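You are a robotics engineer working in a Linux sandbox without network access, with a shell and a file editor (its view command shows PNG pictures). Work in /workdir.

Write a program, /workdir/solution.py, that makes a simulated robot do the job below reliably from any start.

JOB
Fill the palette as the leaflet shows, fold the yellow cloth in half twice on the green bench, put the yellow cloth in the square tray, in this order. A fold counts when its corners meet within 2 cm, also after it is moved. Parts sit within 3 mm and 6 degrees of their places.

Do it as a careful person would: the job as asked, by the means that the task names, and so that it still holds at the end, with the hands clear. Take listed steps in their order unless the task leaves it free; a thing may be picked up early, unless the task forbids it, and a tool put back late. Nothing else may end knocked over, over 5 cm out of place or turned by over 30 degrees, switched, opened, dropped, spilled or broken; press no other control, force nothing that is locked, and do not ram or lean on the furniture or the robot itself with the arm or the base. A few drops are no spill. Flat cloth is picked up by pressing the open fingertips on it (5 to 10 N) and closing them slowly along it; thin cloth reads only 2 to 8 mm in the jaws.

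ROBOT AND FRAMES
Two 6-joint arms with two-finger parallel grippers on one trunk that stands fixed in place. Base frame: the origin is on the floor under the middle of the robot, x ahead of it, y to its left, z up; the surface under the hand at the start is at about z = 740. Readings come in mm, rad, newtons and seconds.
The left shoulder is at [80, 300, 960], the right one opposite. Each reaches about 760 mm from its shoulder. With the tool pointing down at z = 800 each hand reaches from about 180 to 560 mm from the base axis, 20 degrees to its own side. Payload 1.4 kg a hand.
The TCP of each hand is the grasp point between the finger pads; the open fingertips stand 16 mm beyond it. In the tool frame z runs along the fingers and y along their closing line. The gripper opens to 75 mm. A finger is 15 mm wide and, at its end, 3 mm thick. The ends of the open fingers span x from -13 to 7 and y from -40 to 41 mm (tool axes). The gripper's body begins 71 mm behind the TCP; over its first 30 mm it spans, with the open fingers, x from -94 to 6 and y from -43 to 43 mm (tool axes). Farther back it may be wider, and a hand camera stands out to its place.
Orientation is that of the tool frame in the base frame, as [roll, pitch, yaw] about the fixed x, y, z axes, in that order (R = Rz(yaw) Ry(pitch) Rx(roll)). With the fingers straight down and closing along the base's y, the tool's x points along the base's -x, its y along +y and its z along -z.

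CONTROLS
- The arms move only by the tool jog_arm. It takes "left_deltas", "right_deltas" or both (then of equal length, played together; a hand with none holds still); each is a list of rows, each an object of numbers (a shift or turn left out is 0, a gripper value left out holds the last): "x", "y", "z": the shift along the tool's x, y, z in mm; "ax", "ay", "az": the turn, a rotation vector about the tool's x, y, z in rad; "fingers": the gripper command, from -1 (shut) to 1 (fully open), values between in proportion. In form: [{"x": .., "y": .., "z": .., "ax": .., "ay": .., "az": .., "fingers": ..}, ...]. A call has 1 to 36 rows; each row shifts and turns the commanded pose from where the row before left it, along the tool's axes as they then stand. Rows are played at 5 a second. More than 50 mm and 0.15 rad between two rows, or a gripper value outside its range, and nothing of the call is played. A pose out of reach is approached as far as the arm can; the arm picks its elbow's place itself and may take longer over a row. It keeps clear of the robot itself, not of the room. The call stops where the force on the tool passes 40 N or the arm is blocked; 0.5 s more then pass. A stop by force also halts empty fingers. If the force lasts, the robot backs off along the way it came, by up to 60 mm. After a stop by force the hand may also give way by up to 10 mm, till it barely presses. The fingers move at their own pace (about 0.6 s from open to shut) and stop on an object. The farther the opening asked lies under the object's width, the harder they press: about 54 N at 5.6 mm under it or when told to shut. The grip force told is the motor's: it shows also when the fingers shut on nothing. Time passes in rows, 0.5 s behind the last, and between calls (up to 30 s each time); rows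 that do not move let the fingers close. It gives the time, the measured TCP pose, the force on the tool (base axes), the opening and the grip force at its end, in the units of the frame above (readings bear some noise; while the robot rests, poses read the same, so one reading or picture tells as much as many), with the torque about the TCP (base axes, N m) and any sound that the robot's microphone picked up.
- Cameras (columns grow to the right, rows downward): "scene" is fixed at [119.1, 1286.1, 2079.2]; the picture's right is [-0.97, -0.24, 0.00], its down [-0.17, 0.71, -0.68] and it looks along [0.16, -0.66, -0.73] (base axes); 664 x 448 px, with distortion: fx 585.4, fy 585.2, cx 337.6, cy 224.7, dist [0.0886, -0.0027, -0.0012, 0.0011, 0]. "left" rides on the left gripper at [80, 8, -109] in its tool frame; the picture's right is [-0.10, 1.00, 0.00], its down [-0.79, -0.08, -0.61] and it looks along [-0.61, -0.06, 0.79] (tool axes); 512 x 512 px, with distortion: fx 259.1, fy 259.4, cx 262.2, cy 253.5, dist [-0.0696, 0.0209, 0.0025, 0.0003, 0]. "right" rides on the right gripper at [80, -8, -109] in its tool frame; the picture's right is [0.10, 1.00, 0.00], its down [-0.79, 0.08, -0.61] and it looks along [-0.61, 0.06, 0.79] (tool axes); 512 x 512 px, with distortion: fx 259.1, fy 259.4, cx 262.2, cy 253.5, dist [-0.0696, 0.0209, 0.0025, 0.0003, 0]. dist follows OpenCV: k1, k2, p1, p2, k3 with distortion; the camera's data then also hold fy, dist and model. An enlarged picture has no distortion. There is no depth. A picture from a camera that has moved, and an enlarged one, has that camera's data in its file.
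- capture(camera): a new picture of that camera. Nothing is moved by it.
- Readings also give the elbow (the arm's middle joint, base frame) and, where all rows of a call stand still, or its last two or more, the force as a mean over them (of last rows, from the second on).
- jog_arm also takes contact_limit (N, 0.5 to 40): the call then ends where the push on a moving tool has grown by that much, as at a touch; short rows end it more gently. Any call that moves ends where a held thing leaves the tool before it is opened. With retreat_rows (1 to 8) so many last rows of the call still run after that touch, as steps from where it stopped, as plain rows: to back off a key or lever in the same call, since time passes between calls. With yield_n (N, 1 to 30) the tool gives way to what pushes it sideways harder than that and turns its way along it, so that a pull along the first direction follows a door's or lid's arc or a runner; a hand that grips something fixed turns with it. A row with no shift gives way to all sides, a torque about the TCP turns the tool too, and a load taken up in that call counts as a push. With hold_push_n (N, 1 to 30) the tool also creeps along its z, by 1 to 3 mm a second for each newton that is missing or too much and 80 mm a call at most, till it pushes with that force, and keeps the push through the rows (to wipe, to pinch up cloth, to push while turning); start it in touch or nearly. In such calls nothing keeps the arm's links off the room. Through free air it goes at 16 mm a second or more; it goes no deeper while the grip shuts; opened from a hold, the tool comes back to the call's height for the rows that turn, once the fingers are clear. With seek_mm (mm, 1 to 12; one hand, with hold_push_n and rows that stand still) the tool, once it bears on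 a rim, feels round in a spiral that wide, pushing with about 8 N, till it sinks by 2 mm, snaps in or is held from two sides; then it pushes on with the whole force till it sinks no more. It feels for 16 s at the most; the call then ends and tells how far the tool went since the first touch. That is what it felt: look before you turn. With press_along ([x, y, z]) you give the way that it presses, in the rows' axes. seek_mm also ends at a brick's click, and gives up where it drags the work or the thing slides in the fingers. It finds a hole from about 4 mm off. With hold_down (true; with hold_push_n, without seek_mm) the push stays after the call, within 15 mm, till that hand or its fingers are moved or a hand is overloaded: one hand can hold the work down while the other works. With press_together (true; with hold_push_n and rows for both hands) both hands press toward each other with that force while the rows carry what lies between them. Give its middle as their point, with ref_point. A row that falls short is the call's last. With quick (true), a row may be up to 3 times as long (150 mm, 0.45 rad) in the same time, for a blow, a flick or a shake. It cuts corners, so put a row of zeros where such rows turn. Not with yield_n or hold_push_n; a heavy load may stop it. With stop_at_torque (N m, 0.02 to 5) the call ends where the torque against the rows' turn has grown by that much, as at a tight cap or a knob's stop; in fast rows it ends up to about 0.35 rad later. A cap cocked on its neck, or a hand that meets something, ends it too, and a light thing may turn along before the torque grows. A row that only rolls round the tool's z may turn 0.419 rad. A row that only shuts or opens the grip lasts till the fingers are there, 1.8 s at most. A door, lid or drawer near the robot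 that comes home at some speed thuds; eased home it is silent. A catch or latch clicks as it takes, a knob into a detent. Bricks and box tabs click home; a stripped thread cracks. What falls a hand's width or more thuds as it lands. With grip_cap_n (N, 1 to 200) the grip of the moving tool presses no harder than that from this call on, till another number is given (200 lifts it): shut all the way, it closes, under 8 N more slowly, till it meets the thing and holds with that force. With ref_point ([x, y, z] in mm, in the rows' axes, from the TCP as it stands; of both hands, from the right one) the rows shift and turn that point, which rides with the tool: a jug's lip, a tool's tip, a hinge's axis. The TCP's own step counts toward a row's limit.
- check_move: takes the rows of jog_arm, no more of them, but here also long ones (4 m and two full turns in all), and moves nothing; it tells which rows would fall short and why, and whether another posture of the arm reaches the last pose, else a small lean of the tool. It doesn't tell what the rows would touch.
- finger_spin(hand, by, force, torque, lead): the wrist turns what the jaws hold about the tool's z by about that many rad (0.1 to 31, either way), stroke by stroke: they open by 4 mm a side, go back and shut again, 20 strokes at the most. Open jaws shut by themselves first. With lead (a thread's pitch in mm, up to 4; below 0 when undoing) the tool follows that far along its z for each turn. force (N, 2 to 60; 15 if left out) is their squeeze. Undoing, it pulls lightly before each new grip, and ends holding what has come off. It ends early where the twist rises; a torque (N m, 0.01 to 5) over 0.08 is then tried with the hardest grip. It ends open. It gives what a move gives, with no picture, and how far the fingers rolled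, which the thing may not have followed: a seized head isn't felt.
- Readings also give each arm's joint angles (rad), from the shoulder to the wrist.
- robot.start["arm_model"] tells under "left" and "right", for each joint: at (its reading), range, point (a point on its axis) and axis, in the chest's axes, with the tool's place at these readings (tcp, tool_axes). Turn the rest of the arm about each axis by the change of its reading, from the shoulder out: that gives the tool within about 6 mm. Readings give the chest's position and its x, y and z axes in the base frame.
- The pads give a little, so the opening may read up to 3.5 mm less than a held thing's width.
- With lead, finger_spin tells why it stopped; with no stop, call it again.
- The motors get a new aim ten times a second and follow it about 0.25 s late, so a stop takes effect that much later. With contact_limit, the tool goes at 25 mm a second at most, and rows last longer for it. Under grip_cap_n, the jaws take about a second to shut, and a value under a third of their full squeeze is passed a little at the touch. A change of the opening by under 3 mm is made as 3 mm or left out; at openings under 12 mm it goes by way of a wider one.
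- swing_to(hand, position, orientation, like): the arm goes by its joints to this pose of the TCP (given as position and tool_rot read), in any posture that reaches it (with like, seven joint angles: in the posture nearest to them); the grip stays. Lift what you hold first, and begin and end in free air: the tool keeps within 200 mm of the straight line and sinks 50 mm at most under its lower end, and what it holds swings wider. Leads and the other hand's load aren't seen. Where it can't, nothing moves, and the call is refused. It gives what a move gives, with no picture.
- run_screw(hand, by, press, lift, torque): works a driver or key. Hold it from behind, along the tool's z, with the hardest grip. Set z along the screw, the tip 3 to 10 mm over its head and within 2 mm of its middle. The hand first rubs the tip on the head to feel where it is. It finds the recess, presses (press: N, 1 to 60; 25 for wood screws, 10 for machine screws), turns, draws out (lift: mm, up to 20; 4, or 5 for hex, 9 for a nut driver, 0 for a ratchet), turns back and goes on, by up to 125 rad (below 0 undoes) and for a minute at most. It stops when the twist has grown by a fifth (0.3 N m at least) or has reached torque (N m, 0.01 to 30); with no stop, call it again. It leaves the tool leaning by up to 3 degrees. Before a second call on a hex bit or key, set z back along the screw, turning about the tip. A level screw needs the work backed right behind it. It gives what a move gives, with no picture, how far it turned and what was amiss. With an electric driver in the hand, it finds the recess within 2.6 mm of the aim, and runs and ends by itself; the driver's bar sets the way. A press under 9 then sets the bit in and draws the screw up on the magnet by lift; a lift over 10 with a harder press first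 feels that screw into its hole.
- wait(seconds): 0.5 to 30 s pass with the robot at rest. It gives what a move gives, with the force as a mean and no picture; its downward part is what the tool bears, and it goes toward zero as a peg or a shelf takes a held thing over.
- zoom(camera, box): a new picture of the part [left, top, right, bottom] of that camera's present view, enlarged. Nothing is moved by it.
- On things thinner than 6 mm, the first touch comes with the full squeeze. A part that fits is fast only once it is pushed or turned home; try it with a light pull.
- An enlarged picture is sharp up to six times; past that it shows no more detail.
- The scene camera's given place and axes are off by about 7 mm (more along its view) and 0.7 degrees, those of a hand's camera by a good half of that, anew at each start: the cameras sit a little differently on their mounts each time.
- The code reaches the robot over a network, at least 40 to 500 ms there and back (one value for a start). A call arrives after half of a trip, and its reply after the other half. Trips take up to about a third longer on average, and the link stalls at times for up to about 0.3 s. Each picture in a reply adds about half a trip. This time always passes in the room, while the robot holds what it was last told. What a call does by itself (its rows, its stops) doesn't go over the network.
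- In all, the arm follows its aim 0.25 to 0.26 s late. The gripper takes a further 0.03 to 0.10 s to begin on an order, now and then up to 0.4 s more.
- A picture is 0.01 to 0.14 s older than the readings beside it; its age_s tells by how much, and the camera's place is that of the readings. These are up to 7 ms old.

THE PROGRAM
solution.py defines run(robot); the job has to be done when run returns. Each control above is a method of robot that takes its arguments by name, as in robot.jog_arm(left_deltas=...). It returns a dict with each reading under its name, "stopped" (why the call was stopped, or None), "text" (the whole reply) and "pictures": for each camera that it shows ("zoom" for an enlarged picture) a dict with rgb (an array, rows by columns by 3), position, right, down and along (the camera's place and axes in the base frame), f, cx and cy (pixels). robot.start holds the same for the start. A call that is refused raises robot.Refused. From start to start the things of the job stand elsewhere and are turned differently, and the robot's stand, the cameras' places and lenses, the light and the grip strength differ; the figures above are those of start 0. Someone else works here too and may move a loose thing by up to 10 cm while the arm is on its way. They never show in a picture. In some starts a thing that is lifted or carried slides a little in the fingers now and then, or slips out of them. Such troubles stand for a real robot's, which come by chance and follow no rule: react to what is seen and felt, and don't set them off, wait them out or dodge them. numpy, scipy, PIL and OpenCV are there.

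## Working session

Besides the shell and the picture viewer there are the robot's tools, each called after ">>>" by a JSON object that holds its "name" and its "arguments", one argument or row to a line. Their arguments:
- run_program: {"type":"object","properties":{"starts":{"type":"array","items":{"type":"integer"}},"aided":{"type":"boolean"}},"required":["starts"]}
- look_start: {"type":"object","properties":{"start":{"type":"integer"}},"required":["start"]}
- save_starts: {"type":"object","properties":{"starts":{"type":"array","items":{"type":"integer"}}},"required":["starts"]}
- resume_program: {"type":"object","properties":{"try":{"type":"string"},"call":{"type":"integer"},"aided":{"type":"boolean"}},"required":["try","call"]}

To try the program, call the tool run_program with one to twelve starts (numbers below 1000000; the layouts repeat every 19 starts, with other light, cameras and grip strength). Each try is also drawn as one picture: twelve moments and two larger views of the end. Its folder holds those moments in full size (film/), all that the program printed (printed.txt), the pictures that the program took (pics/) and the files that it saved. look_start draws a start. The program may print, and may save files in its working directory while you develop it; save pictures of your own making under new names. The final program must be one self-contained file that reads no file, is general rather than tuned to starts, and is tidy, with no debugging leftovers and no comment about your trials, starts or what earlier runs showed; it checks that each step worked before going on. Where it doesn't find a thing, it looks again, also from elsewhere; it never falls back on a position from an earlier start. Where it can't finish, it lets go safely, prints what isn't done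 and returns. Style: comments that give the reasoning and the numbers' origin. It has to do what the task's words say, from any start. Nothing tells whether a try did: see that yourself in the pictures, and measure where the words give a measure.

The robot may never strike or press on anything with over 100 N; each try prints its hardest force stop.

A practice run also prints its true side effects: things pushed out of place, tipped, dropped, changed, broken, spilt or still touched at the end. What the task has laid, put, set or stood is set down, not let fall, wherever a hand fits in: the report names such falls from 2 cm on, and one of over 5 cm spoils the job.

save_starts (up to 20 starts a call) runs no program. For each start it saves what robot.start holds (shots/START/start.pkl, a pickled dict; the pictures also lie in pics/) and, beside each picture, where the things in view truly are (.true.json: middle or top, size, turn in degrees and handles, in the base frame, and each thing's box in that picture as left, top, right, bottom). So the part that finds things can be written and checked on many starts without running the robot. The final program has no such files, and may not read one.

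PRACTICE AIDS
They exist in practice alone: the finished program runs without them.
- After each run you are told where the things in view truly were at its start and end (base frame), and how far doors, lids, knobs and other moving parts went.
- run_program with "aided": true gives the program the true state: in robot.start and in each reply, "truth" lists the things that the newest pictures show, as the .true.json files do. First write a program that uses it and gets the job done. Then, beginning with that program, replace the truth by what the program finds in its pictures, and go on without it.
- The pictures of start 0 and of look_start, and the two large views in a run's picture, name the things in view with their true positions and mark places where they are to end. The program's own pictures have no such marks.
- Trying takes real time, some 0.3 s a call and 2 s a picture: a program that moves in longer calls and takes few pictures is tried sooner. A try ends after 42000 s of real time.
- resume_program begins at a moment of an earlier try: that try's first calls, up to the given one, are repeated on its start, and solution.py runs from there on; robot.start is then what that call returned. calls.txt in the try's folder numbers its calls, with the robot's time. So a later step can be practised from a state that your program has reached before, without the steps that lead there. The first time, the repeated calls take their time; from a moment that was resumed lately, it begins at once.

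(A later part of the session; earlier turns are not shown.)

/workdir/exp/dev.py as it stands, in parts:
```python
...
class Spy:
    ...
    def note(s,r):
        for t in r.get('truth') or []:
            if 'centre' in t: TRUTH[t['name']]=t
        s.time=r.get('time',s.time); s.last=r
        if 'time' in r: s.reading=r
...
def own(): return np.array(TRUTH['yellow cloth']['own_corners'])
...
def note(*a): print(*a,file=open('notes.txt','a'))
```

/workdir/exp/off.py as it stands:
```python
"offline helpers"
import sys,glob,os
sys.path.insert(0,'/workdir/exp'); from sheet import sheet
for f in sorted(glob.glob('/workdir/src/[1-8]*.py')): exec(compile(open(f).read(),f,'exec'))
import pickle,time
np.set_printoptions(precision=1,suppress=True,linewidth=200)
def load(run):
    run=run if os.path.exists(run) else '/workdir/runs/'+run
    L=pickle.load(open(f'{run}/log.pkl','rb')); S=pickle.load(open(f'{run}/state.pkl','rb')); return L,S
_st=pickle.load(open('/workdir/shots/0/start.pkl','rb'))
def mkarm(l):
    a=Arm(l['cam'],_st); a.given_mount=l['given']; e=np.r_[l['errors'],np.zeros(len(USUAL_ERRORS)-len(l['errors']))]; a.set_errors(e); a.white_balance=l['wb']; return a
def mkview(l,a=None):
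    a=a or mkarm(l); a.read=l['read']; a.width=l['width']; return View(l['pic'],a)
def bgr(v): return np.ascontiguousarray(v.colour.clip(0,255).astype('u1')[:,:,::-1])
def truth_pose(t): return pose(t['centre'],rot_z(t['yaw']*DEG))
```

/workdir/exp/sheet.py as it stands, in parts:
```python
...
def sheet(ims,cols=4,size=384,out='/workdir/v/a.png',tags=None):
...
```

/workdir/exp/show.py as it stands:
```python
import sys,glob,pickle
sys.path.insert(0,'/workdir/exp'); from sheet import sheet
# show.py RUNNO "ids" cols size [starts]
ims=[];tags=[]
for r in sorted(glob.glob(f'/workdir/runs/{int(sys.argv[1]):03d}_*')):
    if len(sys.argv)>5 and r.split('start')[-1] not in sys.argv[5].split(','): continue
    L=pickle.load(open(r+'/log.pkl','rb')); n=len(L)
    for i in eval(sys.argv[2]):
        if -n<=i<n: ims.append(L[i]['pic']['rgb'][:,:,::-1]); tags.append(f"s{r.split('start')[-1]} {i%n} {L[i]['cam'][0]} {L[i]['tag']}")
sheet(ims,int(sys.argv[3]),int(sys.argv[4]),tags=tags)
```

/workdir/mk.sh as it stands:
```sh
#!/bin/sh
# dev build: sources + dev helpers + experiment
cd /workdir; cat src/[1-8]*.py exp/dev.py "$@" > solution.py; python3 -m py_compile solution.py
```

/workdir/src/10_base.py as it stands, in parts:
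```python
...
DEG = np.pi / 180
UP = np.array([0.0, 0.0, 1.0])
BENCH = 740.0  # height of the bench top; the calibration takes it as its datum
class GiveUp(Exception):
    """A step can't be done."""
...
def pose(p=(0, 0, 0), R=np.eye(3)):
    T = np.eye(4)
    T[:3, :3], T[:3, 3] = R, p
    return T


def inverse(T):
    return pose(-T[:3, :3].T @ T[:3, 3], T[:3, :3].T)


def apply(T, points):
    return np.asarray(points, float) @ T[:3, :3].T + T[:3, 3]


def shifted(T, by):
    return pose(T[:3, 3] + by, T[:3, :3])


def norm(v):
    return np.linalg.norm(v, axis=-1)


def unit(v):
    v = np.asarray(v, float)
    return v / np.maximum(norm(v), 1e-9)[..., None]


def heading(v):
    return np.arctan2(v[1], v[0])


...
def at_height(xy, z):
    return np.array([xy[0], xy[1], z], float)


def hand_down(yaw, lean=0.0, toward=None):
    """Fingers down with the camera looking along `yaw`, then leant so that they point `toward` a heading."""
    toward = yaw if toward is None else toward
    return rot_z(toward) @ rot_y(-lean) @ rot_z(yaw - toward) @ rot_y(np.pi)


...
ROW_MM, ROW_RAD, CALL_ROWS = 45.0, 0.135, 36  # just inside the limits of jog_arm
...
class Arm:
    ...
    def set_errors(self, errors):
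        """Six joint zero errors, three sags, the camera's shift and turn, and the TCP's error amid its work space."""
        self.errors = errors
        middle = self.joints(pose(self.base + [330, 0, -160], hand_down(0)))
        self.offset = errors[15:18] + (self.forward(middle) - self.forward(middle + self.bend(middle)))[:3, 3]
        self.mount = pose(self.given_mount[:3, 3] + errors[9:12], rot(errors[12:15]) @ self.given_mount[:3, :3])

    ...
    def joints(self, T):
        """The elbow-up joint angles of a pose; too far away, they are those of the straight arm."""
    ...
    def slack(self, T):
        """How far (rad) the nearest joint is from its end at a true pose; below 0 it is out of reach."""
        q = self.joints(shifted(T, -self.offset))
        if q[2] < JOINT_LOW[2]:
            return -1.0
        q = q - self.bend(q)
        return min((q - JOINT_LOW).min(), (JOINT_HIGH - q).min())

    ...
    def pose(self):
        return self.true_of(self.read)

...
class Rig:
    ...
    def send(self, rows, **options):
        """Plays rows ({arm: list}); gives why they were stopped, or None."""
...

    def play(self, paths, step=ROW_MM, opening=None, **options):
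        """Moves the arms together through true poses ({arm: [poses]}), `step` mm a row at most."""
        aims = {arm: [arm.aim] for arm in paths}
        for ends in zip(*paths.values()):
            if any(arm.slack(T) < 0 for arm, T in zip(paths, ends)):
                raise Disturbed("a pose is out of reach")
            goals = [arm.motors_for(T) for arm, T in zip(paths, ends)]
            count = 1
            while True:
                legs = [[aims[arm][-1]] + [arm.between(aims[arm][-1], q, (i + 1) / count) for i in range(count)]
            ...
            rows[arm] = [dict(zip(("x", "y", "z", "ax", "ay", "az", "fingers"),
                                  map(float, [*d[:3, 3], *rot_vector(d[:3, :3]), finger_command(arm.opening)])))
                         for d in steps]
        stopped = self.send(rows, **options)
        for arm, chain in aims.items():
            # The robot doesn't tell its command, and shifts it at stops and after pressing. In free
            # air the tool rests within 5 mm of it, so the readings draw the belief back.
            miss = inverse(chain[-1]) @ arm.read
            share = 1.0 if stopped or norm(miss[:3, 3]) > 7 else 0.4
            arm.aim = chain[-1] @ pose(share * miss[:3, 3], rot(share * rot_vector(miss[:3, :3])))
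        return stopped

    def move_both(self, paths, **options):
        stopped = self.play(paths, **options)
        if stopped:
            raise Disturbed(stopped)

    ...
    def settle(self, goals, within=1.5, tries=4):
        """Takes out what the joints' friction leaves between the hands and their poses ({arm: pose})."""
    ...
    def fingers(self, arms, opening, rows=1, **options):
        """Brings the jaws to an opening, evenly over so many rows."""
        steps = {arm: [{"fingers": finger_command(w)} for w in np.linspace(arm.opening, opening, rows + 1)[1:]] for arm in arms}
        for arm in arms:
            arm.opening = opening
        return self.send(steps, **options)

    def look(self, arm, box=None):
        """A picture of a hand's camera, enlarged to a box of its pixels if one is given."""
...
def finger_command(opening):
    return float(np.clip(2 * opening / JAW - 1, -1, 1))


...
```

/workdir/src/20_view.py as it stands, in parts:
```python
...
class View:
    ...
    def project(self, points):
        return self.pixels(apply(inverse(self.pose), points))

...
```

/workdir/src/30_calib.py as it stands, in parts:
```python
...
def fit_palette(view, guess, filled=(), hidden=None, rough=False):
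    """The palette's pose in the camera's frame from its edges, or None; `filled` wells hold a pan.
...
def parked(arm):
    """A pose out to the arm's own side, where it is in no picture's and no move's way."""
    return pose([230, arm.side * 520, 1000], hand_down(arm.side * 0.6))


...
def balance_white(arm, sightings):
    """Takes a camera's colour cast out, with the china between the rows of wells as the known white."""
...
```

>>> {"name": "run_program", "arguments": {
  "starts": [0,3,17],
  "aided": true
}}

```text
start 0: the program ran to its end; ended at 50 s after 27 calls; force stops 0; side effects: none; picture: runs/013_start0/film.png
truly, at the start (base frame, mm): china palette middle [254.0, 324.0, 748.0], turned -87.0 degrees; yellow paint pan middle [501.0, 333.0, 749.0], turned 176.0 degrees; orange paint pan middle [309.0, 170.0, 749.0], turned 100.0 degrees; red paint pan middle [450.0, 298.0, 758.0], turned 0.0 degrees; purple paint pan middle [443.0, 368.0, 758.0], turned 105.0 degrees; blue paint pan middle [463.0, 200.0, 755.0], turned -171.0 degrees; green paint pan middle [395.0, 299.0, 758.0], turned 86.0 degrees; brown paint pan middle [467.0, 443.0, 758.0], turned 19.0 degrees; black paint pan middle [366.0, 158.0, 749.0], turned -22.0 degrees; yellow cloth middle [393.0, 13.0, 759.0], its own corners [[321.0, 6.0, 741.0], [405.0, -57.0, 741.0], [456.0, -59.0, 741.0], [457.0, 156.0, 741.0]], 27% lying open; green bench top [550.0, 250.0, 740.0], turned -90.0 degrees; square tray top [305.0, -291.0, 745.0], turned -82.0 degrees; pan board middle [415.0, 330.0, 744.0], turned -90.0 degrees; square tray middle [305.0, -291.0, 755.0], turned -82.0 degrees
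truly, at the end (base frame, mm): china palette middle [254.0, 324.0, 748.0], turned -87.0 degrees; yellow paint pan middle [501.0, 333.0, 749.0], turned 176.0 degrees; orange paint pan middle [309.0, 170.0, 749.0], turned 100.0 degrees; red paint pan middle [450.0, 298.0, 758.0], turned 0.0 degrees; purple paint pan middle [443.0, 368.0, 758.0], turned 105.0 degrees; blue paint pan middle [463.0, 200.0, 755.0], turned -171.0 degrees; green paint pan middle [395.0, 299.0, 758.0], turned 86.0 degrees; brown paint pan middle [467.0, 443.0, 758.0], turned 19.0 degrees; black paint pan middle [366.0, 158.0, 749.0], turned -22.0 degrees; yellow cloth middle [415.0, -32.0, 742.0], its own corners [[284.0, 147.0, 741.0], [249.0, -158.0, 741.0], [524.0, -214.0, 743.0], [583.0, 85.0, 741.0]], 92% lying open; green bench top [550.0, 250.0, 740.0], turned -90.0 degrees; square tray top [305.0, -291.0, 745.0], turned -82.0 degrees; pan board middle [415.0, 330.0, 744.0], turned -90.0 degrees; square tray middle [305.0, -291.0, 755.0], turned -82.0 degrees; palette leaflet middle [728.0, 270.0, 873.0], turned -108.0 degrees
EXC Disturbed('a pose is out of reach') [('main', 842), ('overview', 820), ('move_both', 274), ('play', 243)]
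real 462 50.5

start 3: the program ran to its end; ended at 106 s after 44 calls; force stops 0; side effects: quay cloth is still touched; picture: runs/013_start3/film.png
truly, at the start (base frame, mm): china palette middle [309.0, 355.0, 748.0], turned -91.0 degrees; yellow paint pan middle [500.0, 411.0, 758.0], turned -90.0 degrees; orange paint pan middle [378.0, 204.0, 749.0], turned 113.0 degrees; red paint pan middle [500.0, 348.0, 758.0], turned 0.0 degrees; purple paint pan middle [437.0, 459.0, 758.0], turned -100.0 degrees; blue paint pan middle [539.0, 290.0, 757.0], turned 59.0 degrees; green paint pan middle [430.0, 411.0, 758.0], turned 0.0 degrees; brown paint pan middle [524.0, 524.0, 753.0], turned -38.0 degrees; black paint pan middle [412.0, 355.0, 758.0], turned -69.0 degrees; yellow cloth middle [451.0, 120.0, 758.0], its own corners [[390.0, 145.0, 741.0], [445.0, 54.0, 741.0], [492.0, 32.0, 741.0], [565.0, 212.0, 741.0]], 25% lying open; green bench top [600.0, 300.0, 740.0], turned -90.0 degrees; square tray top [329.0, -214.0, 745.0], turned -93.0 degrees; pan board middle [465.0, 380.0, 744.0], turned -90.0 degrees; square tray middle [329.0, -214.0, 755.0], turned -93.0 degrees
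truly, at the end (base frame, mm): china palette middle [309.0, 355.0, 748.0], turned -91.0 degrees; yellow paint pan middle [500.0, 411.0, 758.0], turned -90.0 degrees; orange paint pan middle [378.0, 204.0, 749.0], turned 113.0 degrees; red paint pan middle [500.0, 348.0, 758.0], turned 0.0 degrees; purple paint pan middle [437.0, 459.0, 758.0], turned -100.0 degrees; blue paint pan middle [539.0, 290.0, 757.0], turned 59.0 degrees; green paint pan middle [430.0, 411.0, 758.0], turned 0.0 degrees; brown paint pan middle [524.0, 524.0, 753.0], turned -38.0 degrees; black paint pan middle [412.0, 355.0, 758.0], turned -69.0 degrees; yellow cloth middle [480.0, 156.0, 759.0], its own corners [[392.0, 145.0, 741.0], [441.0, 54.0, 741.0], [602.0, 86.0, 741.0], [567.0, 280.0, 787.0]], 32% lying open; green bench top [600.0, 300.0, 740.0], turned -90.0 degrees; square tray top [329.0, -214.0, 745.0], turned -93.0 degrees; pan board middle [465.0, 380.0, 744.0], turned -90.0 degrees; palette leaflet middle [746.0, 364.0, 873.0], turned -96.0 degrees; square tray middle [329.0, -214.0, 755.0], turned -93.0 degrees
EXC ValueError('min() iterable argument is empty') [('main', 831), ('corner_grip', 822), ('tip_pose', 801), ('stance', 793)]
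real 422 106.0

start 17: the program ran to its end; ended at 100 s after 44 calls; force stops 0; side effects: quay cloth is still touched; picture: runs/013_start17/film.png
truly, at the start (base frame, mm): china palette middle [309.0, 359.0, 748.0], turned -91.0 degrees; yellow paint pan middle [580.0, 375.0, 749.0], turned -27.0 degrees; orange paint pan middle [412.0, 269.0, 758.0], turned -54.0 degrees; red paint pan middle [497.0, 315.0, 758.0], turned 63.0 degrees; purple paint pan middle [452.0, 475.0, 758.0], turned -3.0 degrees; blue paint pan middle [514.0, 245.0, 754.0], turned -35.0 degrees; green paint pan middle [430.0, 411.0, 758.0], turned 0.0 degrees; brown paint pan middle [518.0, 493.0, 758.0], turned 167.0 degrees; black paint pan middle [412.0, 319.0, 758.0], turned -81.0 degrees; yellow cloth middle [447.0, 95.0, 759.0], its own corners [[380.0, 107.0, 741.0], [446.0, 21.0, 741.0], [498.0, 16.0, 741.0], [501.0, 206.0, 755.0]], 24% lying open; green bench top [600.0, 300.0, 740.0], turned -90.0 degrees; square tray top [351.0, -249.0, 745.0], turned -79.0 degrees; pan board middle [465.0, 380.0, 744.0], turned -90.0 degrees; square tray middle [351.0, -249.0, 755.0], turned -79.0 degrees; palette leaflet middle [754.0, 392.0, 873.0], turned -83.0 degrees
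truly, at the end (base frame, mm): china palette middle [309.0, 359.0, 748.0], turned -91.0 degrees; yellow paint pan middle [580.0, 375.0, 749.0], turned -27.0 degrees; orange paint pan middle [412.0, 269.0, 758.0], turned -54.0 degrees; red paint pan middle [497.0, 315.0, 758.0], turned 63.0 degrees; purple paint pan middle [452.0, 475.0, 758.0], turned -3.0 degrees; blue paint pan middle [514.0, 245.0, 754.0], turned -35.0 degrees; green paint pan middle [430.0, 411.0, 758.0], turned 0.0 degrees; brown paint pan middle [518.0, 493.0, 758.0], turned 167.0 degrees; black paint pan middle [412.0, 319.0, 758.0], turned -81.0 degrees; yellow cloth middle [462.0, 144.0, 765.0], its own corners [[386.0, 118.0, 741.0], [433.0, 27.0, 741.0], [601.0, 92.0, 742.0], [488.0, 265.0, 827.0]], 33% lying open; green bench top [600.0, 300.0, 740.0], turned -90.0 degrees; square tray top [351.0, -249.0, 745.0], turned -79.0 degrees; pan board middle [465.0, 380.0, 744.0], turned -90.0 degrees; palette leaflet middle [754.0, 392.0, 873.0], turned -83.0 degrees; square tray middle [351.0, -249.0, 755.0], turned -79.0 degrees
EXC ValueError('min() iterable argument is empty') [('main', 831), ('corner_grip', 822), ('tip_pose', 801), ('stance', 793)]
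real 423 100.0
```

```bash
cd /workdir; tail -n 30 runs/013_*/notes.txt; python3 exp/show.py 13 "[i for i in range(n) if L[i]['tag']!='cal'][5:]" 7 280
```

```text
==> runs/013_start0/notes.txt <==
pinch left None [ 1.1 -4.8  1.6] [-1.7 -0.7  8.7] 1.8
  held left 1.8 tipz 749.0 corner in tool [-20.9   1.5  18.1]
pinch right None [1.  5.8 1.9] [-1.5 -0.2 11.9] 6.6
  held right 2.4 tipz 746.0 corner in tool [-0.6 -0.6  7.9]
sep 140 252.0663242045509 [ 1.2 -4.3  1.4] [1.2 3.6 1. ] 1.8 2.4
hang [[213.0, 122.0, 786.0], [237.0, -159.0, 795.0], [235.0, -133.0, 1072.0], [252.0, 101.0, 1064.0]] [282.2 278.2 234.8 281.5] 0.1 1089.0
sep 150 259.008309835729 [ 2.8 -7.8  2.4] [ 0.   6.8 -0.4] 1.8 2.4
hang [[227.0, 119.0, 787.0], [245.0, -161.0, 797.0], [238.0, -136.0, 1074.0], [258.0, 102.0, 1065.0]] [280.8 278.2 239.  280.2] 0.08 1091.0
laid [[258.0, 156.0, 741.0], [258.0, -156.0, 741.0], [514.0, -135.0, 757.0], [531.0, 109.0, 752.0]] [312.  257.4 244.6 277.2] 0.86 778.0
[array([512.3, 125.1, 749.7]), array([ 512.9, -139.7,  747. ])]

==> runs/013_start17/notes.txt <==
pinch left None [-0.6 -3.6  1.2] [-1.   0.2  8.4] 3.2
  held left 3.2 tipz 747.0 corner in tool [ -9.3   0.  -13.2]

==> runs/013_start3/notes.txt <==
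pinch left None [5.  0.2 1.8] [-2.2  0.3  8.1] 2.7
  held left 2.7 tipz 758.0 corner in tool [-9.6 20.9  6.8]
```

View /workdir/runs/013_start0/film.png

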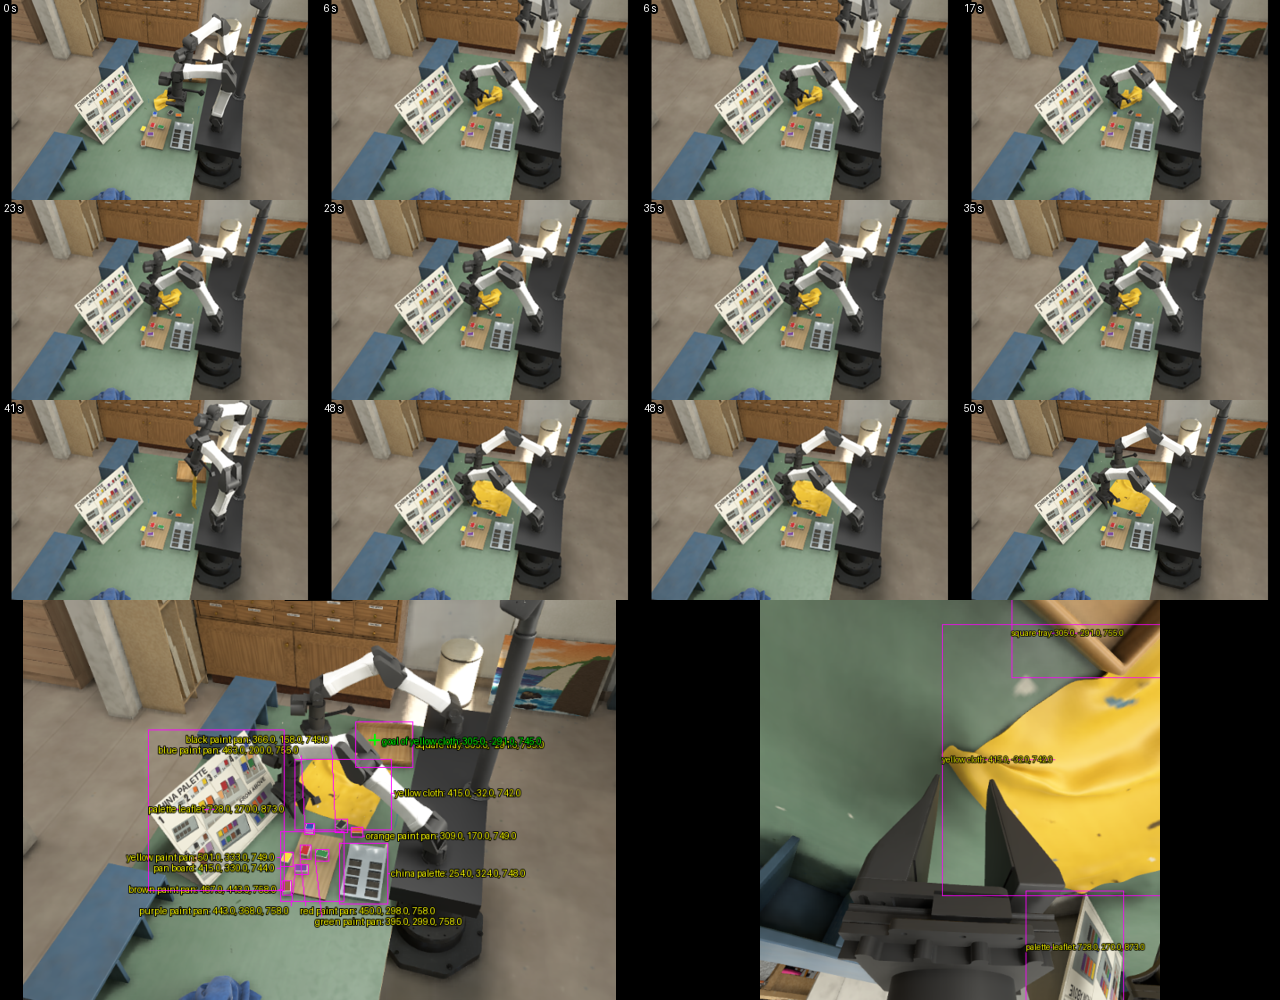

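```bash
cd /workdir; tail -n 8 runs/013_start0/calls.txt
```

```text
20 38.9 s jog_arm
21 41.5 s jog_arm
22 42.2 s jog_arm
23 43.1 s jog_arm
24 43.2 s zoom
25 47.9 s jog_arm
26 49.5 s jog_arm
27 50.5 s jog_arm
```

```bash
cd /workdir; python3 - <<'E'
s=open('src/10_base.py').read()
s=s.replace('def play(self, paths, step=ROW_MM, opening=None, **options):\n        """Moves the arms together through true poses ({arm: [poses]}), `step` mm a row at most."""',
'def play(self, paths, step=ROW_MM, opening=None, loaded=False, **options):\n        """Moves the arms together through true poses ({arm: [poses]}), `step` mm a row at most.\n\n        `loaded` tells that the hands are meant to end held back by something.\n        """')
s=s.replace("share = 1.0 if stopped or norm(miss[:3, 3]) > 7 else 0.4","share = 1.0 if stopped else 0.0 if loaded else 1.0 if norm(miss[:3, 3]) > 7 else 0.4")
open('src/10_base.py','w').write(s)
E
cat > exp/cl.py <<'E'
Z=[160,130,360,330]
TIPS=np.array([0,0,16.])
def on_tips(p,R): return pose(p-R@TIPS,R)
def stance(arm,p,yaws,leans=np.arange(-.5,.8,.1),margin=.06):
    c=[(abs(l)+.2*abs(arm.joints(T)[5])+.01*i,i,T) for i,(y,l) in enumerate([(y,l) for y in yaws for l in leans]) for T in [on_tips(p,hand_down(y,l))] if arm.slack(T)>margin and arm.slack(shifted(T,UP*30))>.01]
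    return min(c)[2]
def reach(arm,p,yaw):
    for lean in np.arange(0,1.5,.07):
        T=on_tips(p,hand_down(yaw,lean,heading(p-arm.base)))
        if arm.slack(T)>.08: return T
    raise GiveUp(f'reach {p} {yaw}')
def tips(a): return apply(a.pose,TIPS)
def yaw_of(T): return heading(np.cross(T[:3,1],UP))
def raised(a,dz): return reach(a,tips(a)+UP*dz,yaw_of(a.pose))
def pinch(rig,G,opening=45,force=7,slide=None,look=True):
    rig.move_both({a:[reach(a,apply(T,TIPS)+UP*90,yaw_of(T)),shifted(T,UP*30)] for a,T in G.items()},opening=opening)
    rig.move_both({a:[shifted(T,UP*10)] for a,T in G.items()},step=25); rig.settle({a:shifted(T,UP*10) for a,T in G.items()},2,3)
    for a,T in G.items():
        rig.play({a:[shifted(T,-UP*2)]},step=6)
        if look: rig.look(a,Z)
        sl=T[:3,:3].T@(slide[a] if slide else np.zeros(3))/8
        rows=[{'fingers':finger_command(opening)}]*5+[{'fingers':finger_command(w),'x':sl[0],'y':sl[1],'z':sl[2]} for w in np.linspace(opening,0,9)[1:]]+[{'fingers':-1}]
        s=rig.send({a:rows},hold_push_n=force,press_along=[float(v) for v in T[:3,:3].T@-UP]); a.opening=0; a.aim=a.read
        note('pinch',a.name,s,a.pose[:3,3]-T[:3,3],a.force,a.width)
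    rig.move_both({a:[raised(a,35)] for a in G},step=15)
    for a in G:
        if look: rig.look(a,Z)
        note('  held',a.name,a.width,'tips',tips(a),'corner in tool',min(apply(inverse(a.pose),own()),key=norm))
def report(tag):
    C=own(); note(tag,C.astype(int).tolist(),norm(C-np.roll(C,-1,0)).round(),TRUTH['yellow cloth']['lies_open'],TRUTH['yellow cloth']['top_z'])
def overview(rig,mid):
    L,R=rig.arms
    rig.move_both({a:[raised(a,60)] for a in rig.arms if a.pose[2,3]<850} or {L:[L.goal]},step=25)
    rig.move_both({R:[parked(R)],L:[reach(L,np.array([mid[0]-30,mid[1]+30,1040]),-.3)]},opening=75); rig.look(L); report('seen')
def grip_along(a,p,d):
    yaw=heading(d)-np.pi/2; return stance(a,at_height(p,BENCH),[yaw,yaw+np.pi])
E
cat > exp/e9.py <<'E'
def lay(rig,y0,xe):
    L,R=rig.arms
    both=lambda x,h,z:{a:[reach(a,np.array([x,y0+a.side*h,z]),-a.side*.7)] for a in rig.arms}
    h=min(125,norm(tips(L)-tips(R))/2)
    path=[both(400,h,880),both(230,h,1050)]; rig.move_both({a:[p[a][0] for p in path] for a in rig.arms},step=25,loaded=True)
    rig.move_both(both(230,150,1050),loaded=True); h=norm(tips(L)-tips(R))/2; note('sep',2*h,L.force,R.force); report('hang')
    path=[both(*p) for p in ((240,h+2,1020),(330,h+2,930),(xe-100,h+2,815),(xe-30,h+1,770),(xe,h-2,758))]
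    rig.move_both({a:[p[a][0] for p in path] for a in rig.arms},step=25,loaded=True); report('laid'); note([tips(a) for a in rig.arms])
    rig.fingers(rig.arms,30,2); report('open'); note([tips(a) for a in rig.arms])
    overview(rig,[xe-120,y0]); note('flat at call',rig.robot.calls)
def main(rig,pal):
    L,R=rig.arms; robot=rig.robot; TAG[0]='spread'
    overview(rig,[400,0])
    C=own(); mid=C.mean(0); G={a:grip_along(a,c+unit(mid-c)*18,mid-c) for a,c in ((L,C[3]),(R,C[2]))}
    pinch(rig,G,40); lay(rig,-10,490)
    TAG[0]='fold1'; C=own(); ex=unit(C[3]+C[2]-C[0]-C[1]); ey=np.cross(UP,ex)
    G={a:grip_along(a,c-ex*16-a.side*ey*14,ex) for a,c in ((L,C[3]),(R,C[2]))}; note([yaw_of(T)/DEG for T in G.values()])
    pinch(rig,G,36,slide={a:-ex*10 for a in G}); note('held at call',robot.calls); report('held')
    S={a:tips(a) for a in G}; E={a:at_height(t+ex*30-a.side*ey*14,BENCH+12) for a,t in ((L,C[0]),(R,C[1]))}; paths={a:[] for a in G}
    for u in np.linspace(0,1,9)[1:]:
        for a in G: paths[a].append(reach(a,S[a]+(E[a]-S[a])*(1-np.cos(u*np.pi))/2+UP*85*np.sin(u*np.pi),yaw_of(G[a])))
    rig.move_both(paths,step=25); rig.settle({a:p[-1] for a,p in paths.items()},2,2); report('over'); note([tips(a) for a in G]); rig.look(L,Z); rig.look(R,Z)
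    rig.fingers(rig.arms,30,2); rig.look(L,Z); rig.look(R,Z); report('open')
    overview(rig,[mid[0]-80,0]); note('folded at call',robot.calls)
E
./mk.sh exp/cl.py exp/e9.py
```

```text
(no output)
```

>>> {"name": "resume_program", "arguments": {
  "try": "013_start0",
  "call": 27,
  "aided": true
}}

```text
start 0: the program ran to its end; ended at 126 s after 50 calls; force stops 0; side effects: none; picture: runs/014_start0/film.png
truly, at the start (base frame, mm): china palette middle [254.0, 324.0, 748.0], turned -87.0 degrees; yellow paint pan middle [501.0, 333.0, 749.0], turned 176.0 degrees; orange paint pan middle [309.0, 170.0, 749.0], turned 100.0 degrees; red paint pan middle [450.0, 298.0, 758.0], turned 0.0 degrees; purple paint pan middle [443.0, 368.0, 758.0], turned 105.0 degrees; blue paint pan middle [463.0, 200.0, 755.0], turned -171.0 degrees; green paint pan middle [395.0, 299.0, 758.0], turned 86.0 degrees; brown paint pan middle [467.0, 443.0, 758.0], turned 19.0 degrees; black paint pan middle [366.0, 158.0, 749.0], turned -22.0 degrees; yellow cloth middle [393.0, 13.0, 759.0], its own corners [[321.0, 6.0, 741.0], [405.0, -57.0, 741.0], [456.0, -59.0, 741.0], [457.0, 156.0, 741.0]], 27% lying open; green bench top [550.0, 250.0, 740.0], turned -90.0 degrees; square tray top [305.0, -291.0, 745.0], turned -82.0 degrees; pan board middle [415.0, 330.0, 744.0], turned -90.0 degrees; square tray middle [305.0, -291.0, 755.0], turned -82.0 degrees
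truly, at the end (base frame, mm): china palette middle [254.0, 324.0, 748.0], turned -87.0 degrees; yellow paint pan middle [501.0, 333.0, 749.0], turned 176.0 degrees; orange paint pan middle [310.0, 170.0, 749.0], turned 100.0 degrees; red paint pan middle [450.0, 298.0, 758.0], turned 0.0 degrees; purple paint pan middle [443.0, 368.0, 758.0], turned 105.0 degrees; blue paint pan middle [463.0, 200.0, 755.0], turned -171.0 degrees; green paint pan middle [395.0, 299.0, 758.0], turned 86.0 degrees; brown paint pan middle [467.0, 443.0, 758.0], turned 19.0 degrees; black paint pan middle [366.0, 158.0, 749.0], turned -21.0 degrees; yellow cloth middle [306.0, 15.0, 745.0], its own corners [[239.0, 168.0, 741.0], [250.0, -143.0, 741.0], [263.0, -132.0, 745.0], [284.0, 168.0, 755.0]], 46% lying open; green bench top [550.0, 250.0, 740.0], turned -90.0 degrees; square tray top [305.0, -291.0, 745.0], turned -82.0 degrees; square tray middle [305.0, -291.0, 755.0], turned -82.0 degrees; pan board middle [415.0, 330.0, 744.0], turned -90.0 degrees
real 445 125.9
```

```bash
cd /workdir; ls runs | tail -2; tail -n 40 runs/014_*/notes.txt; python3 exp/show.py 14 "range(n)" 5 380
```

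```text
013_start3
014_start0
seen [[284, 147, 741], [249, -158, 741], [524, -214, 743], [583, 85, 741]] [307. 281. 305. 305.] 0.92 758.0
pinch left None [ 7.9 -1.3  2.4] [-3.4  0.5  8. ] 2.4
pinch right None [-0.3  4.1 -1.9] [-1.7  0.5  7.6] 2.1
  held left 2.4 tips [571.   79.6 745.1] corner in tool [ 4.1  4.2 18.9]
  held right 1.8 tips [ 513.4 -195.6  744.4] corner in tool [-20.9  -2.   15.3]
sep 291.3405597344079 [ 0.6 -0.6 -0.1] [2.8 0.1 2.2]
hang [[183, 163, 792], [226, -140, 777], [245, -141, 1060], [228, 134, 1048]] [306. 284. 276. 262.] 0.17 1072.0
laid [[233, 171, 741], [238, -136, 741], [505, -138, 763], [489, 136, 761]] [307. 268. 274. 259.] 0.89 781.0
[array([489.9, 133.7, 762.7]), array([ 487.8, -149.9,  762.6])]
open [[233, 171, 741], [238, -136, 741], [528, -140, 741], [511, 150, 746]] [307. 290. 291. 279.] 0.91 764.0
[array([489.7, 134.1, 761.8]), array([ 489.2, -150.6,  763.3])]
seen [[233, 171, 741], [238, -136, 741], [528, -140, 741], [522, 153, 741]] [307. 290. 293. 290.] 0.92 764.0
flat at call 25
[np.float64(-92.17599492299095), np.float64(87.82400507700905)]
pinch left None [-0.2  0.7  1.2] [-0.4 -0.3  8. ] 2.4
pinch right None [-1.7  1.5 -0.8] [1.1 0.4 7.4] 2.4
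  held left 2.4 tips [499.  140.3 754.2] corner in tool [ 9.2 16.2 28.7]
  held right 2.4 tips [ 503.  -123.8  751.5] corner in tool [ 12.6 -12.9  26.1]
held at call 39
held [[242, 169, 741], [250, -143, 741], [515, -137, 741], [515, 149, 741]] [312. 265. 286. 274.] 0.87 766.0
over [[239, 168, 741], [251, -143, 741], [274, -132, 743], [283, 157, 753]] [311.  26. 289.  47.] 0.46 775.0
[array([263.3, 153.8, 751.8]), array([ 270.3, -122.7,  753.1])]
open [[242, 170, 741], [250, -143, 741], [276, -130, 745], [286, 167, 753]] [313.  29. 297.  46.] 0.45 777.0
seen [[239, 168, 741], [250, -143, 741], [263, -132, 745], [284, 168, 755]] [311.  17. 301.  47.] 0.46 776.0
folded at call 50
```

View /workdir/v/a.png

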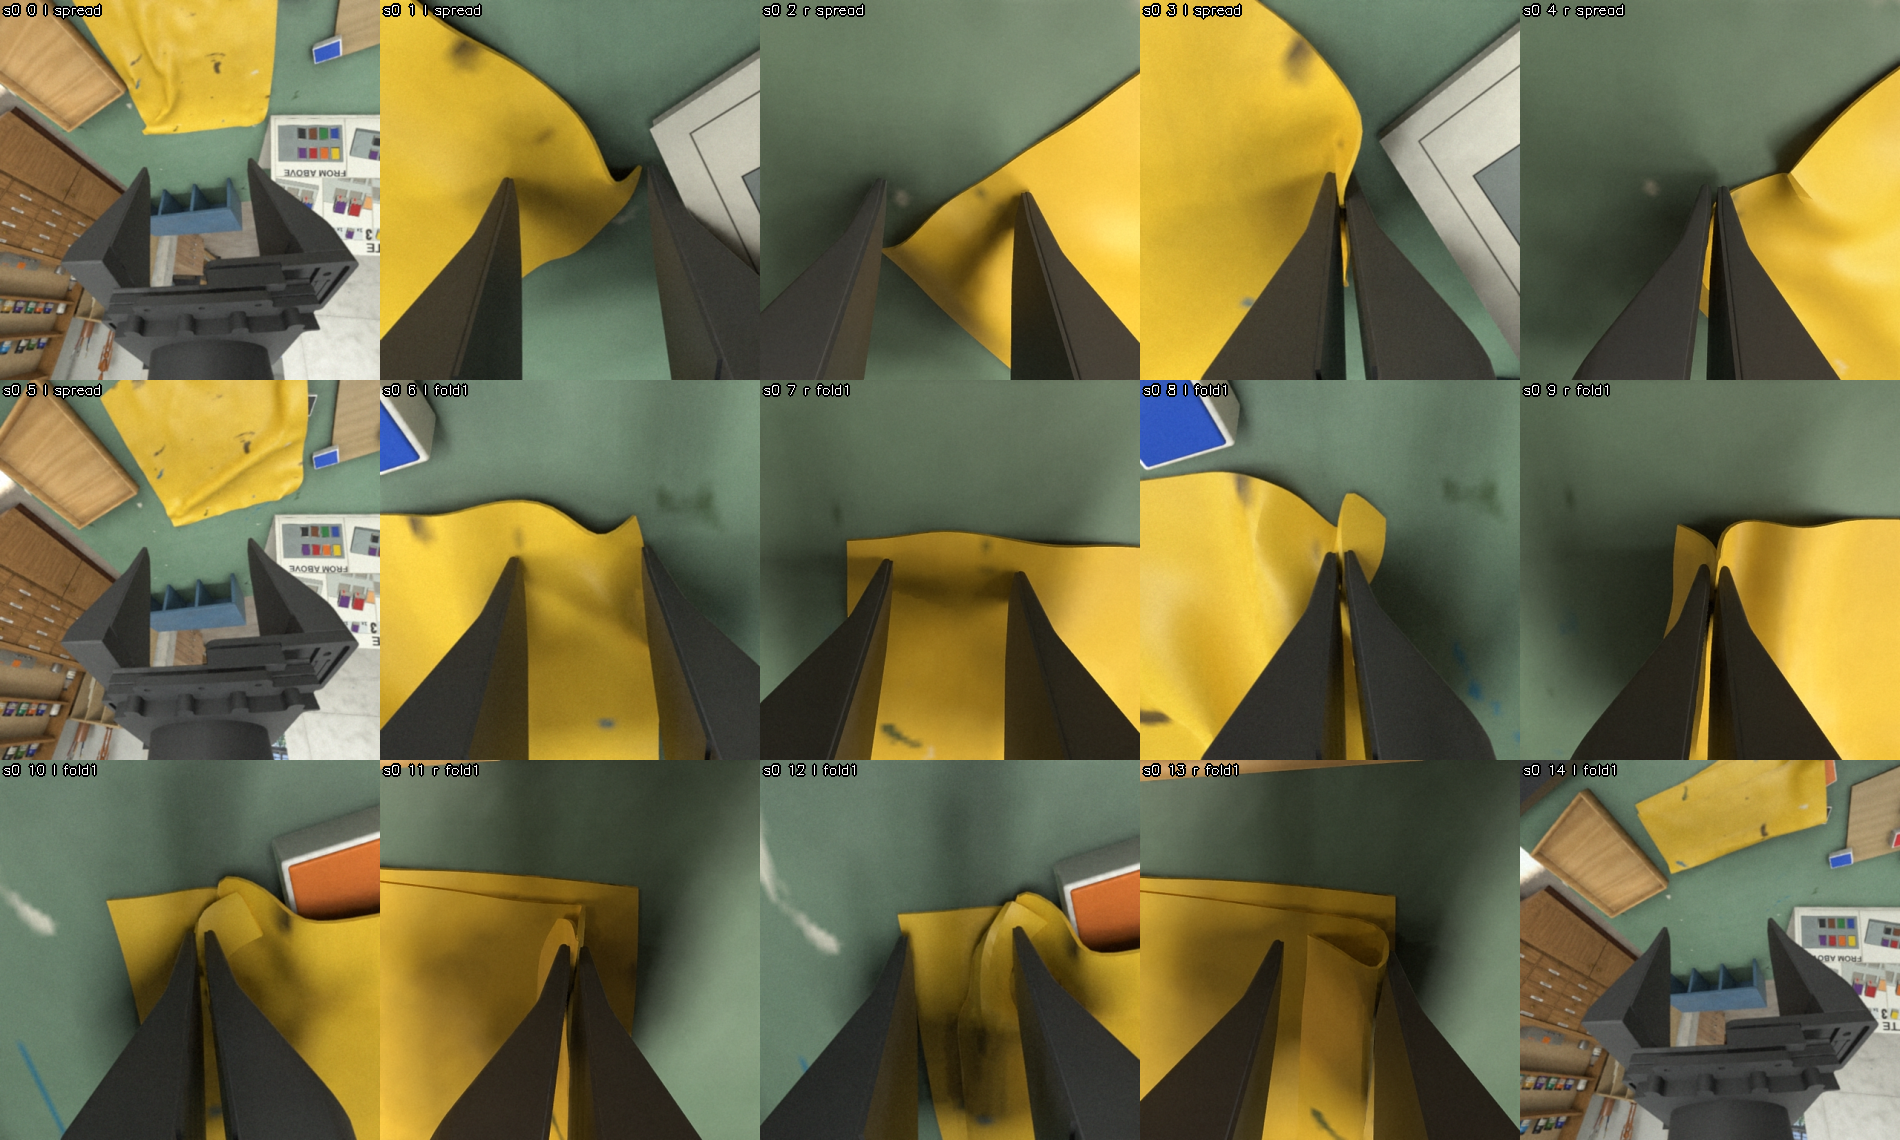

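```bash
cd /workdir
cd exp; cat > pans_dev.py <<'E'
from off import *
def views(run,tags=None):
    L,S=load(run); c=pickle.load(open(f'/workdir/runs/{run}/cal.pkl','rb')); a=mkarm(L[0]); a.set_errors(c['left']); a.white_balance=np.ones(3,'f4')
    sg=[]
    for l in L:
        if l['tag']=='cal' and l['cam']=='left':
            v=mkview(l,a); s=fit_palette(v,c['pal'],rough=True)
            if s is not None: sg.append((v,s))
    balance_white(a,sg); out=[]
    for i,l in enumerate(L):
        if l['cam']=='left' and l['tag'] not in('cal','tips'):
            v=mkview(l,a); v.tag=l['tag']; v.index=i; v.truth=l['truth']; v.run=run; out.append(v)
    return out,c['pal']
RUNS=[os.path.basename(r) for r in sorted(glob.glob('/workdir/runs/009_*'))]
if __name__=='__main__':
    col={}; ims=[]; tags=[]
    for r in RUNS:
        V,pal=views(r)
        for v in V:
            t=v.truth.get(v.tag+' paint pan')
            if not t: continue
            u=v.project(np.array(t['centre'])+UP*9).astype(int)
            if t['tilt']<40: col.setdefault(v.tag,[]).append(np.median(v.colour[u[1]-8:u[1]+8,u[0]-8:u[0]+8].reshape(-1,3),0))
            if t['tilt']>10 : ims.append(bgr(v)[u[1]-150:u[1]+150,u[0]-150:u[0]+150]); tags.append(f"{r[9:]} {v.tag} {t['tilt']}")
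    for k,c in col.items(): print(k,np.array(c).round().astype(int).tolist())
    sheet(ims,5,300,tags=tags)
E
python3 pans_dev.py
```

```text
blue [[232, 175, 47], [34, 50, 102], [70, 96, 187], [66, 95, 190], [61, 95, 196], [234, 181, 52], [146, 143, 128], [49, 76, 160]]
black [[73, 69, 69], [45, 43, 44], [66, 64, 63], [69, 66, 67], [101, 97, 95], [71, 68, 68], [74, 71, 71], [86, 82, 84]]
orange [[274, 152, 75], [217, 106, 35], [250, 135, 61], [180, 88, 39], [255, 166, 100], [216, 110, 47], [233, 136, 72], [246, 128, 55]]
yellow [[243, 209, 70], [253, 216, 53], [203, 165, 24], [245, 238, 132], [250, 213, 51], [244, 225, 97], [164, 135, 28]]
red [[109, 123, 101], [155, 43, 41], [222, 66, 67], [227, 68, 70], [259, 95, 96], [198, 57, 58], [206, 67, 68], [190, 55, 57]]
green [[150, 123, 93], [44, 97, 51], [77, 152, 89], [73, 146, 85], [92, 167, 102], [79, 151, 89], [89, 162, 101], [70, 146, 84]]
purple [[128, 78, 148], [72, 40, 88], [139, 85, 166], [137, 82, 161], [163, 105, 187], [105, 56, 132], [113, 59, 140], [147, 93, 173]]
brown [[174, 145, 114], [103, 58, 30], [149, 91, 61], [156, 95, 64], [152, 93, 63], [157, 101, 73], [88, 53, 34]]
```

View /workdir/v/a.png

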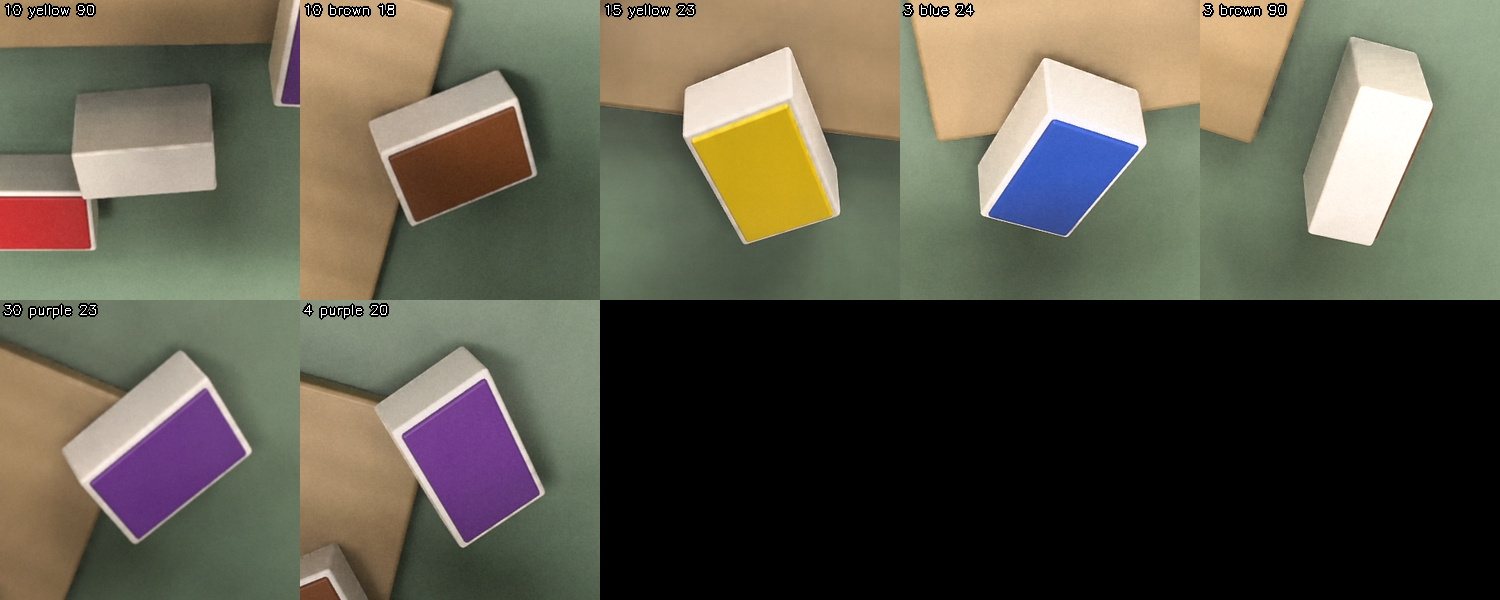

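```bash
cd /workdir/exp; python3 - <<'E'
from pans_dev import *
V,pal=views('009_start1'); ims=[]
for v in V[4:]:
    t=v.truth[v.tag+' paint pan']; u=v.project(np.array(t['centre'])+UP*9).astype(int); im=bgr(v); cv2.circle(im,tuple(u),5,(255,255,255),2); ims.append(im); print(v.tag,t['centre'],u,v.pose[:3,3],v.centre)
sheet(ims,8,200)
E
```

```text
blue [493.0, 197.0, 749.0] [289 210] [430.1 209.  949.1] [240.6 504.3]
black [384.0, 206.0, 749.0] [272 226] [323.5 223.5 945.9] [240.6 504.3]
orange [430.0, 285.0, 758.0] [290 211] [365.6 282.7 956.9] [240.6 504.3]
yellow [484.0, 322.0, 758.0] [304 211] [420.4 310.5 957.5] [240.6 504.3]
red [592.0, 405.0, 749.0] [335 197] [495.5 372.2 931.3] [240.6 504.3]
green [419.0, 408.0, 758.0] [309 184] [365.3 382.  959.6] [240.6 504.3]
purple [430.0, 474.0, 758.0] [322 210] [377.3 435.3 956.3] [240.6 504.3]
brown [500.0, 474.0, 758.0] [327 181] [446.9 437.7 960. ] [240.6 504.3]
```

View /workdir/v/a.png

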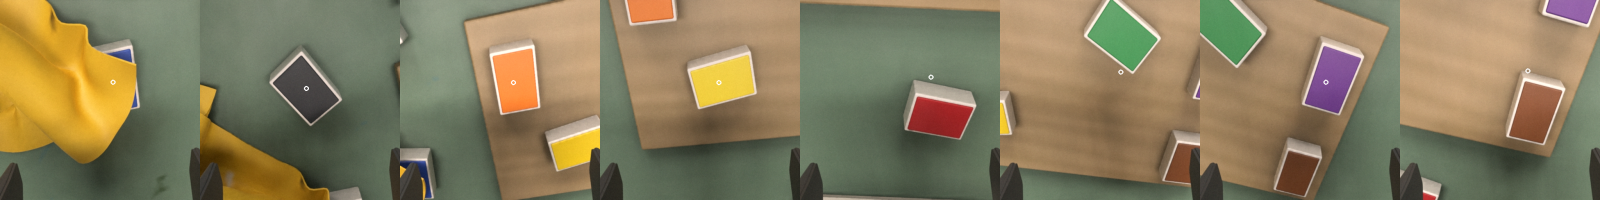

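```bash
cd /workdir/exp; tail -17 ../runs/009_start1/calls.txt | tr '\n' ';'; ls ../runs/009_start1/pics | tail -4; python3 - <<'E'
from pans_dev import *
import json
for f in sorted(glob.glob('/workdir/runs/009_start1/pics/*zoom*.json'))[-8:]:
    j=json.load(open(f)); print(f[-14:],j.get('age_s'),j['position'])
V,pal=views('009_start1')
for v in V[4:]: print(v.tag,v.arm.joints(v.read)/DEG, v.truth[v.tag+' paint pan'].get('size'),v.truth[v.tag+' paint pan']['yaw'])
for v in V[:4]:
    print([ (n[:4],v.truth[n]['centre'][:2]) for n in v.truth if n.split()[0] in('red','green','brown') and 'pan' in n])
v=V[3]; im=bgr(v)
for n,t in v.truth.items():
    if 'paint' in n: cv2.circle(im,tuple(v.project(np.array(t['centre'])+UP*9).astype(int)),3,(255,255,255),1)
cv2.imwrite('/workdir/v/a.png',im[:260])
E
```

```text
50 75.4 s capture;51 77.7 s jog_arm;52 77.8 s zoom;53 79.2 s jog_arm;54 79.3 s zoom;55 80.6 s jog_arm;56 80.8 s zoom;57 81.9 s jog_arm;58 82.0 s zoom;59 83.4 s jog_arm;60 83.5 s zoom;61 85.0 s jog_arm;62 85.2 s zoom;63 86.3 s jog_arm;64 86.4 s zoom;65 87.5 s jog_arm;66 87.7 s zoom;078_zoom.json
078_zoom.png
080_zoom.json
080_zoom.png
/065_zoom.json 0.031 [419.6, 212.6, 952.0]
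/067_zoom.json 0.029 [313.9, 226.9, 948.0]
/069_zoom.json 0.027 [354.4, 286.8, 959.2]
/071_zoom.json 0.025 [408.2, 314.6, 960.2]
/074_zoom.json 0.047 [482.1, 376.3, 934.7]
/076_zoom.json 0.044 [351.8, 386.5, 961.9]
/078_zoom.json 0.032 [362.6, 439.5, 958.9]
/080_zoom.json 0.021 [431.8, 441.6, 963.3]
blue [-15.3  54.5  54.4  67.7   0.    1.6] [26.0, 38.0, 18.0] -100.0
black [-18.1  30.2  97.8  49.7  -0.3   1.1] [26.0, 38.0, 18.0] 108.0
orange [-4.5 34.9 87.  54.8 -0.5  1.3] [26.0, 38.0, 18.0] -90.0
yellow [ 0.7 47.8 64.7 64.2 -0.5  1.3] [26.0, 38.0, 18.0] -170.0
red [ 8.8 66.4 30.6 67.2 -0.4  1.5] [26.0, 38.0, 18.0] -10.0
green [14.6 37.  83.1 56.8 -0.4  1.4] [26.0, 38.0, 18.0] -27.0
purple [23.  43.9 72.  60.9 -0.6  1.3] [26.0, 38.0, 18.0] -90.0
brown [19.4 66.6 28.1 80.9 -0.5  1.1] [26.0, 38.0, 18.0] -90.0
[('red ', [592.0, 405.0]), ('gree', [419.0, 408.0]), ('brow', [500.0, 474.0])]
[('red ', [592.0, 405.0]), ('gree', [419.0, 408.0]), ('brow', [500.0, 474.0])]
[('red ', [592.0, 405.0]), ('gree', [419.0, 408.0]), ('brow', [500.0, 474.0])]
[('red ', [592.0, 405.0]), ('gree', [419.0, 408.0]), ('brow', [500.0, 474.0])]
```

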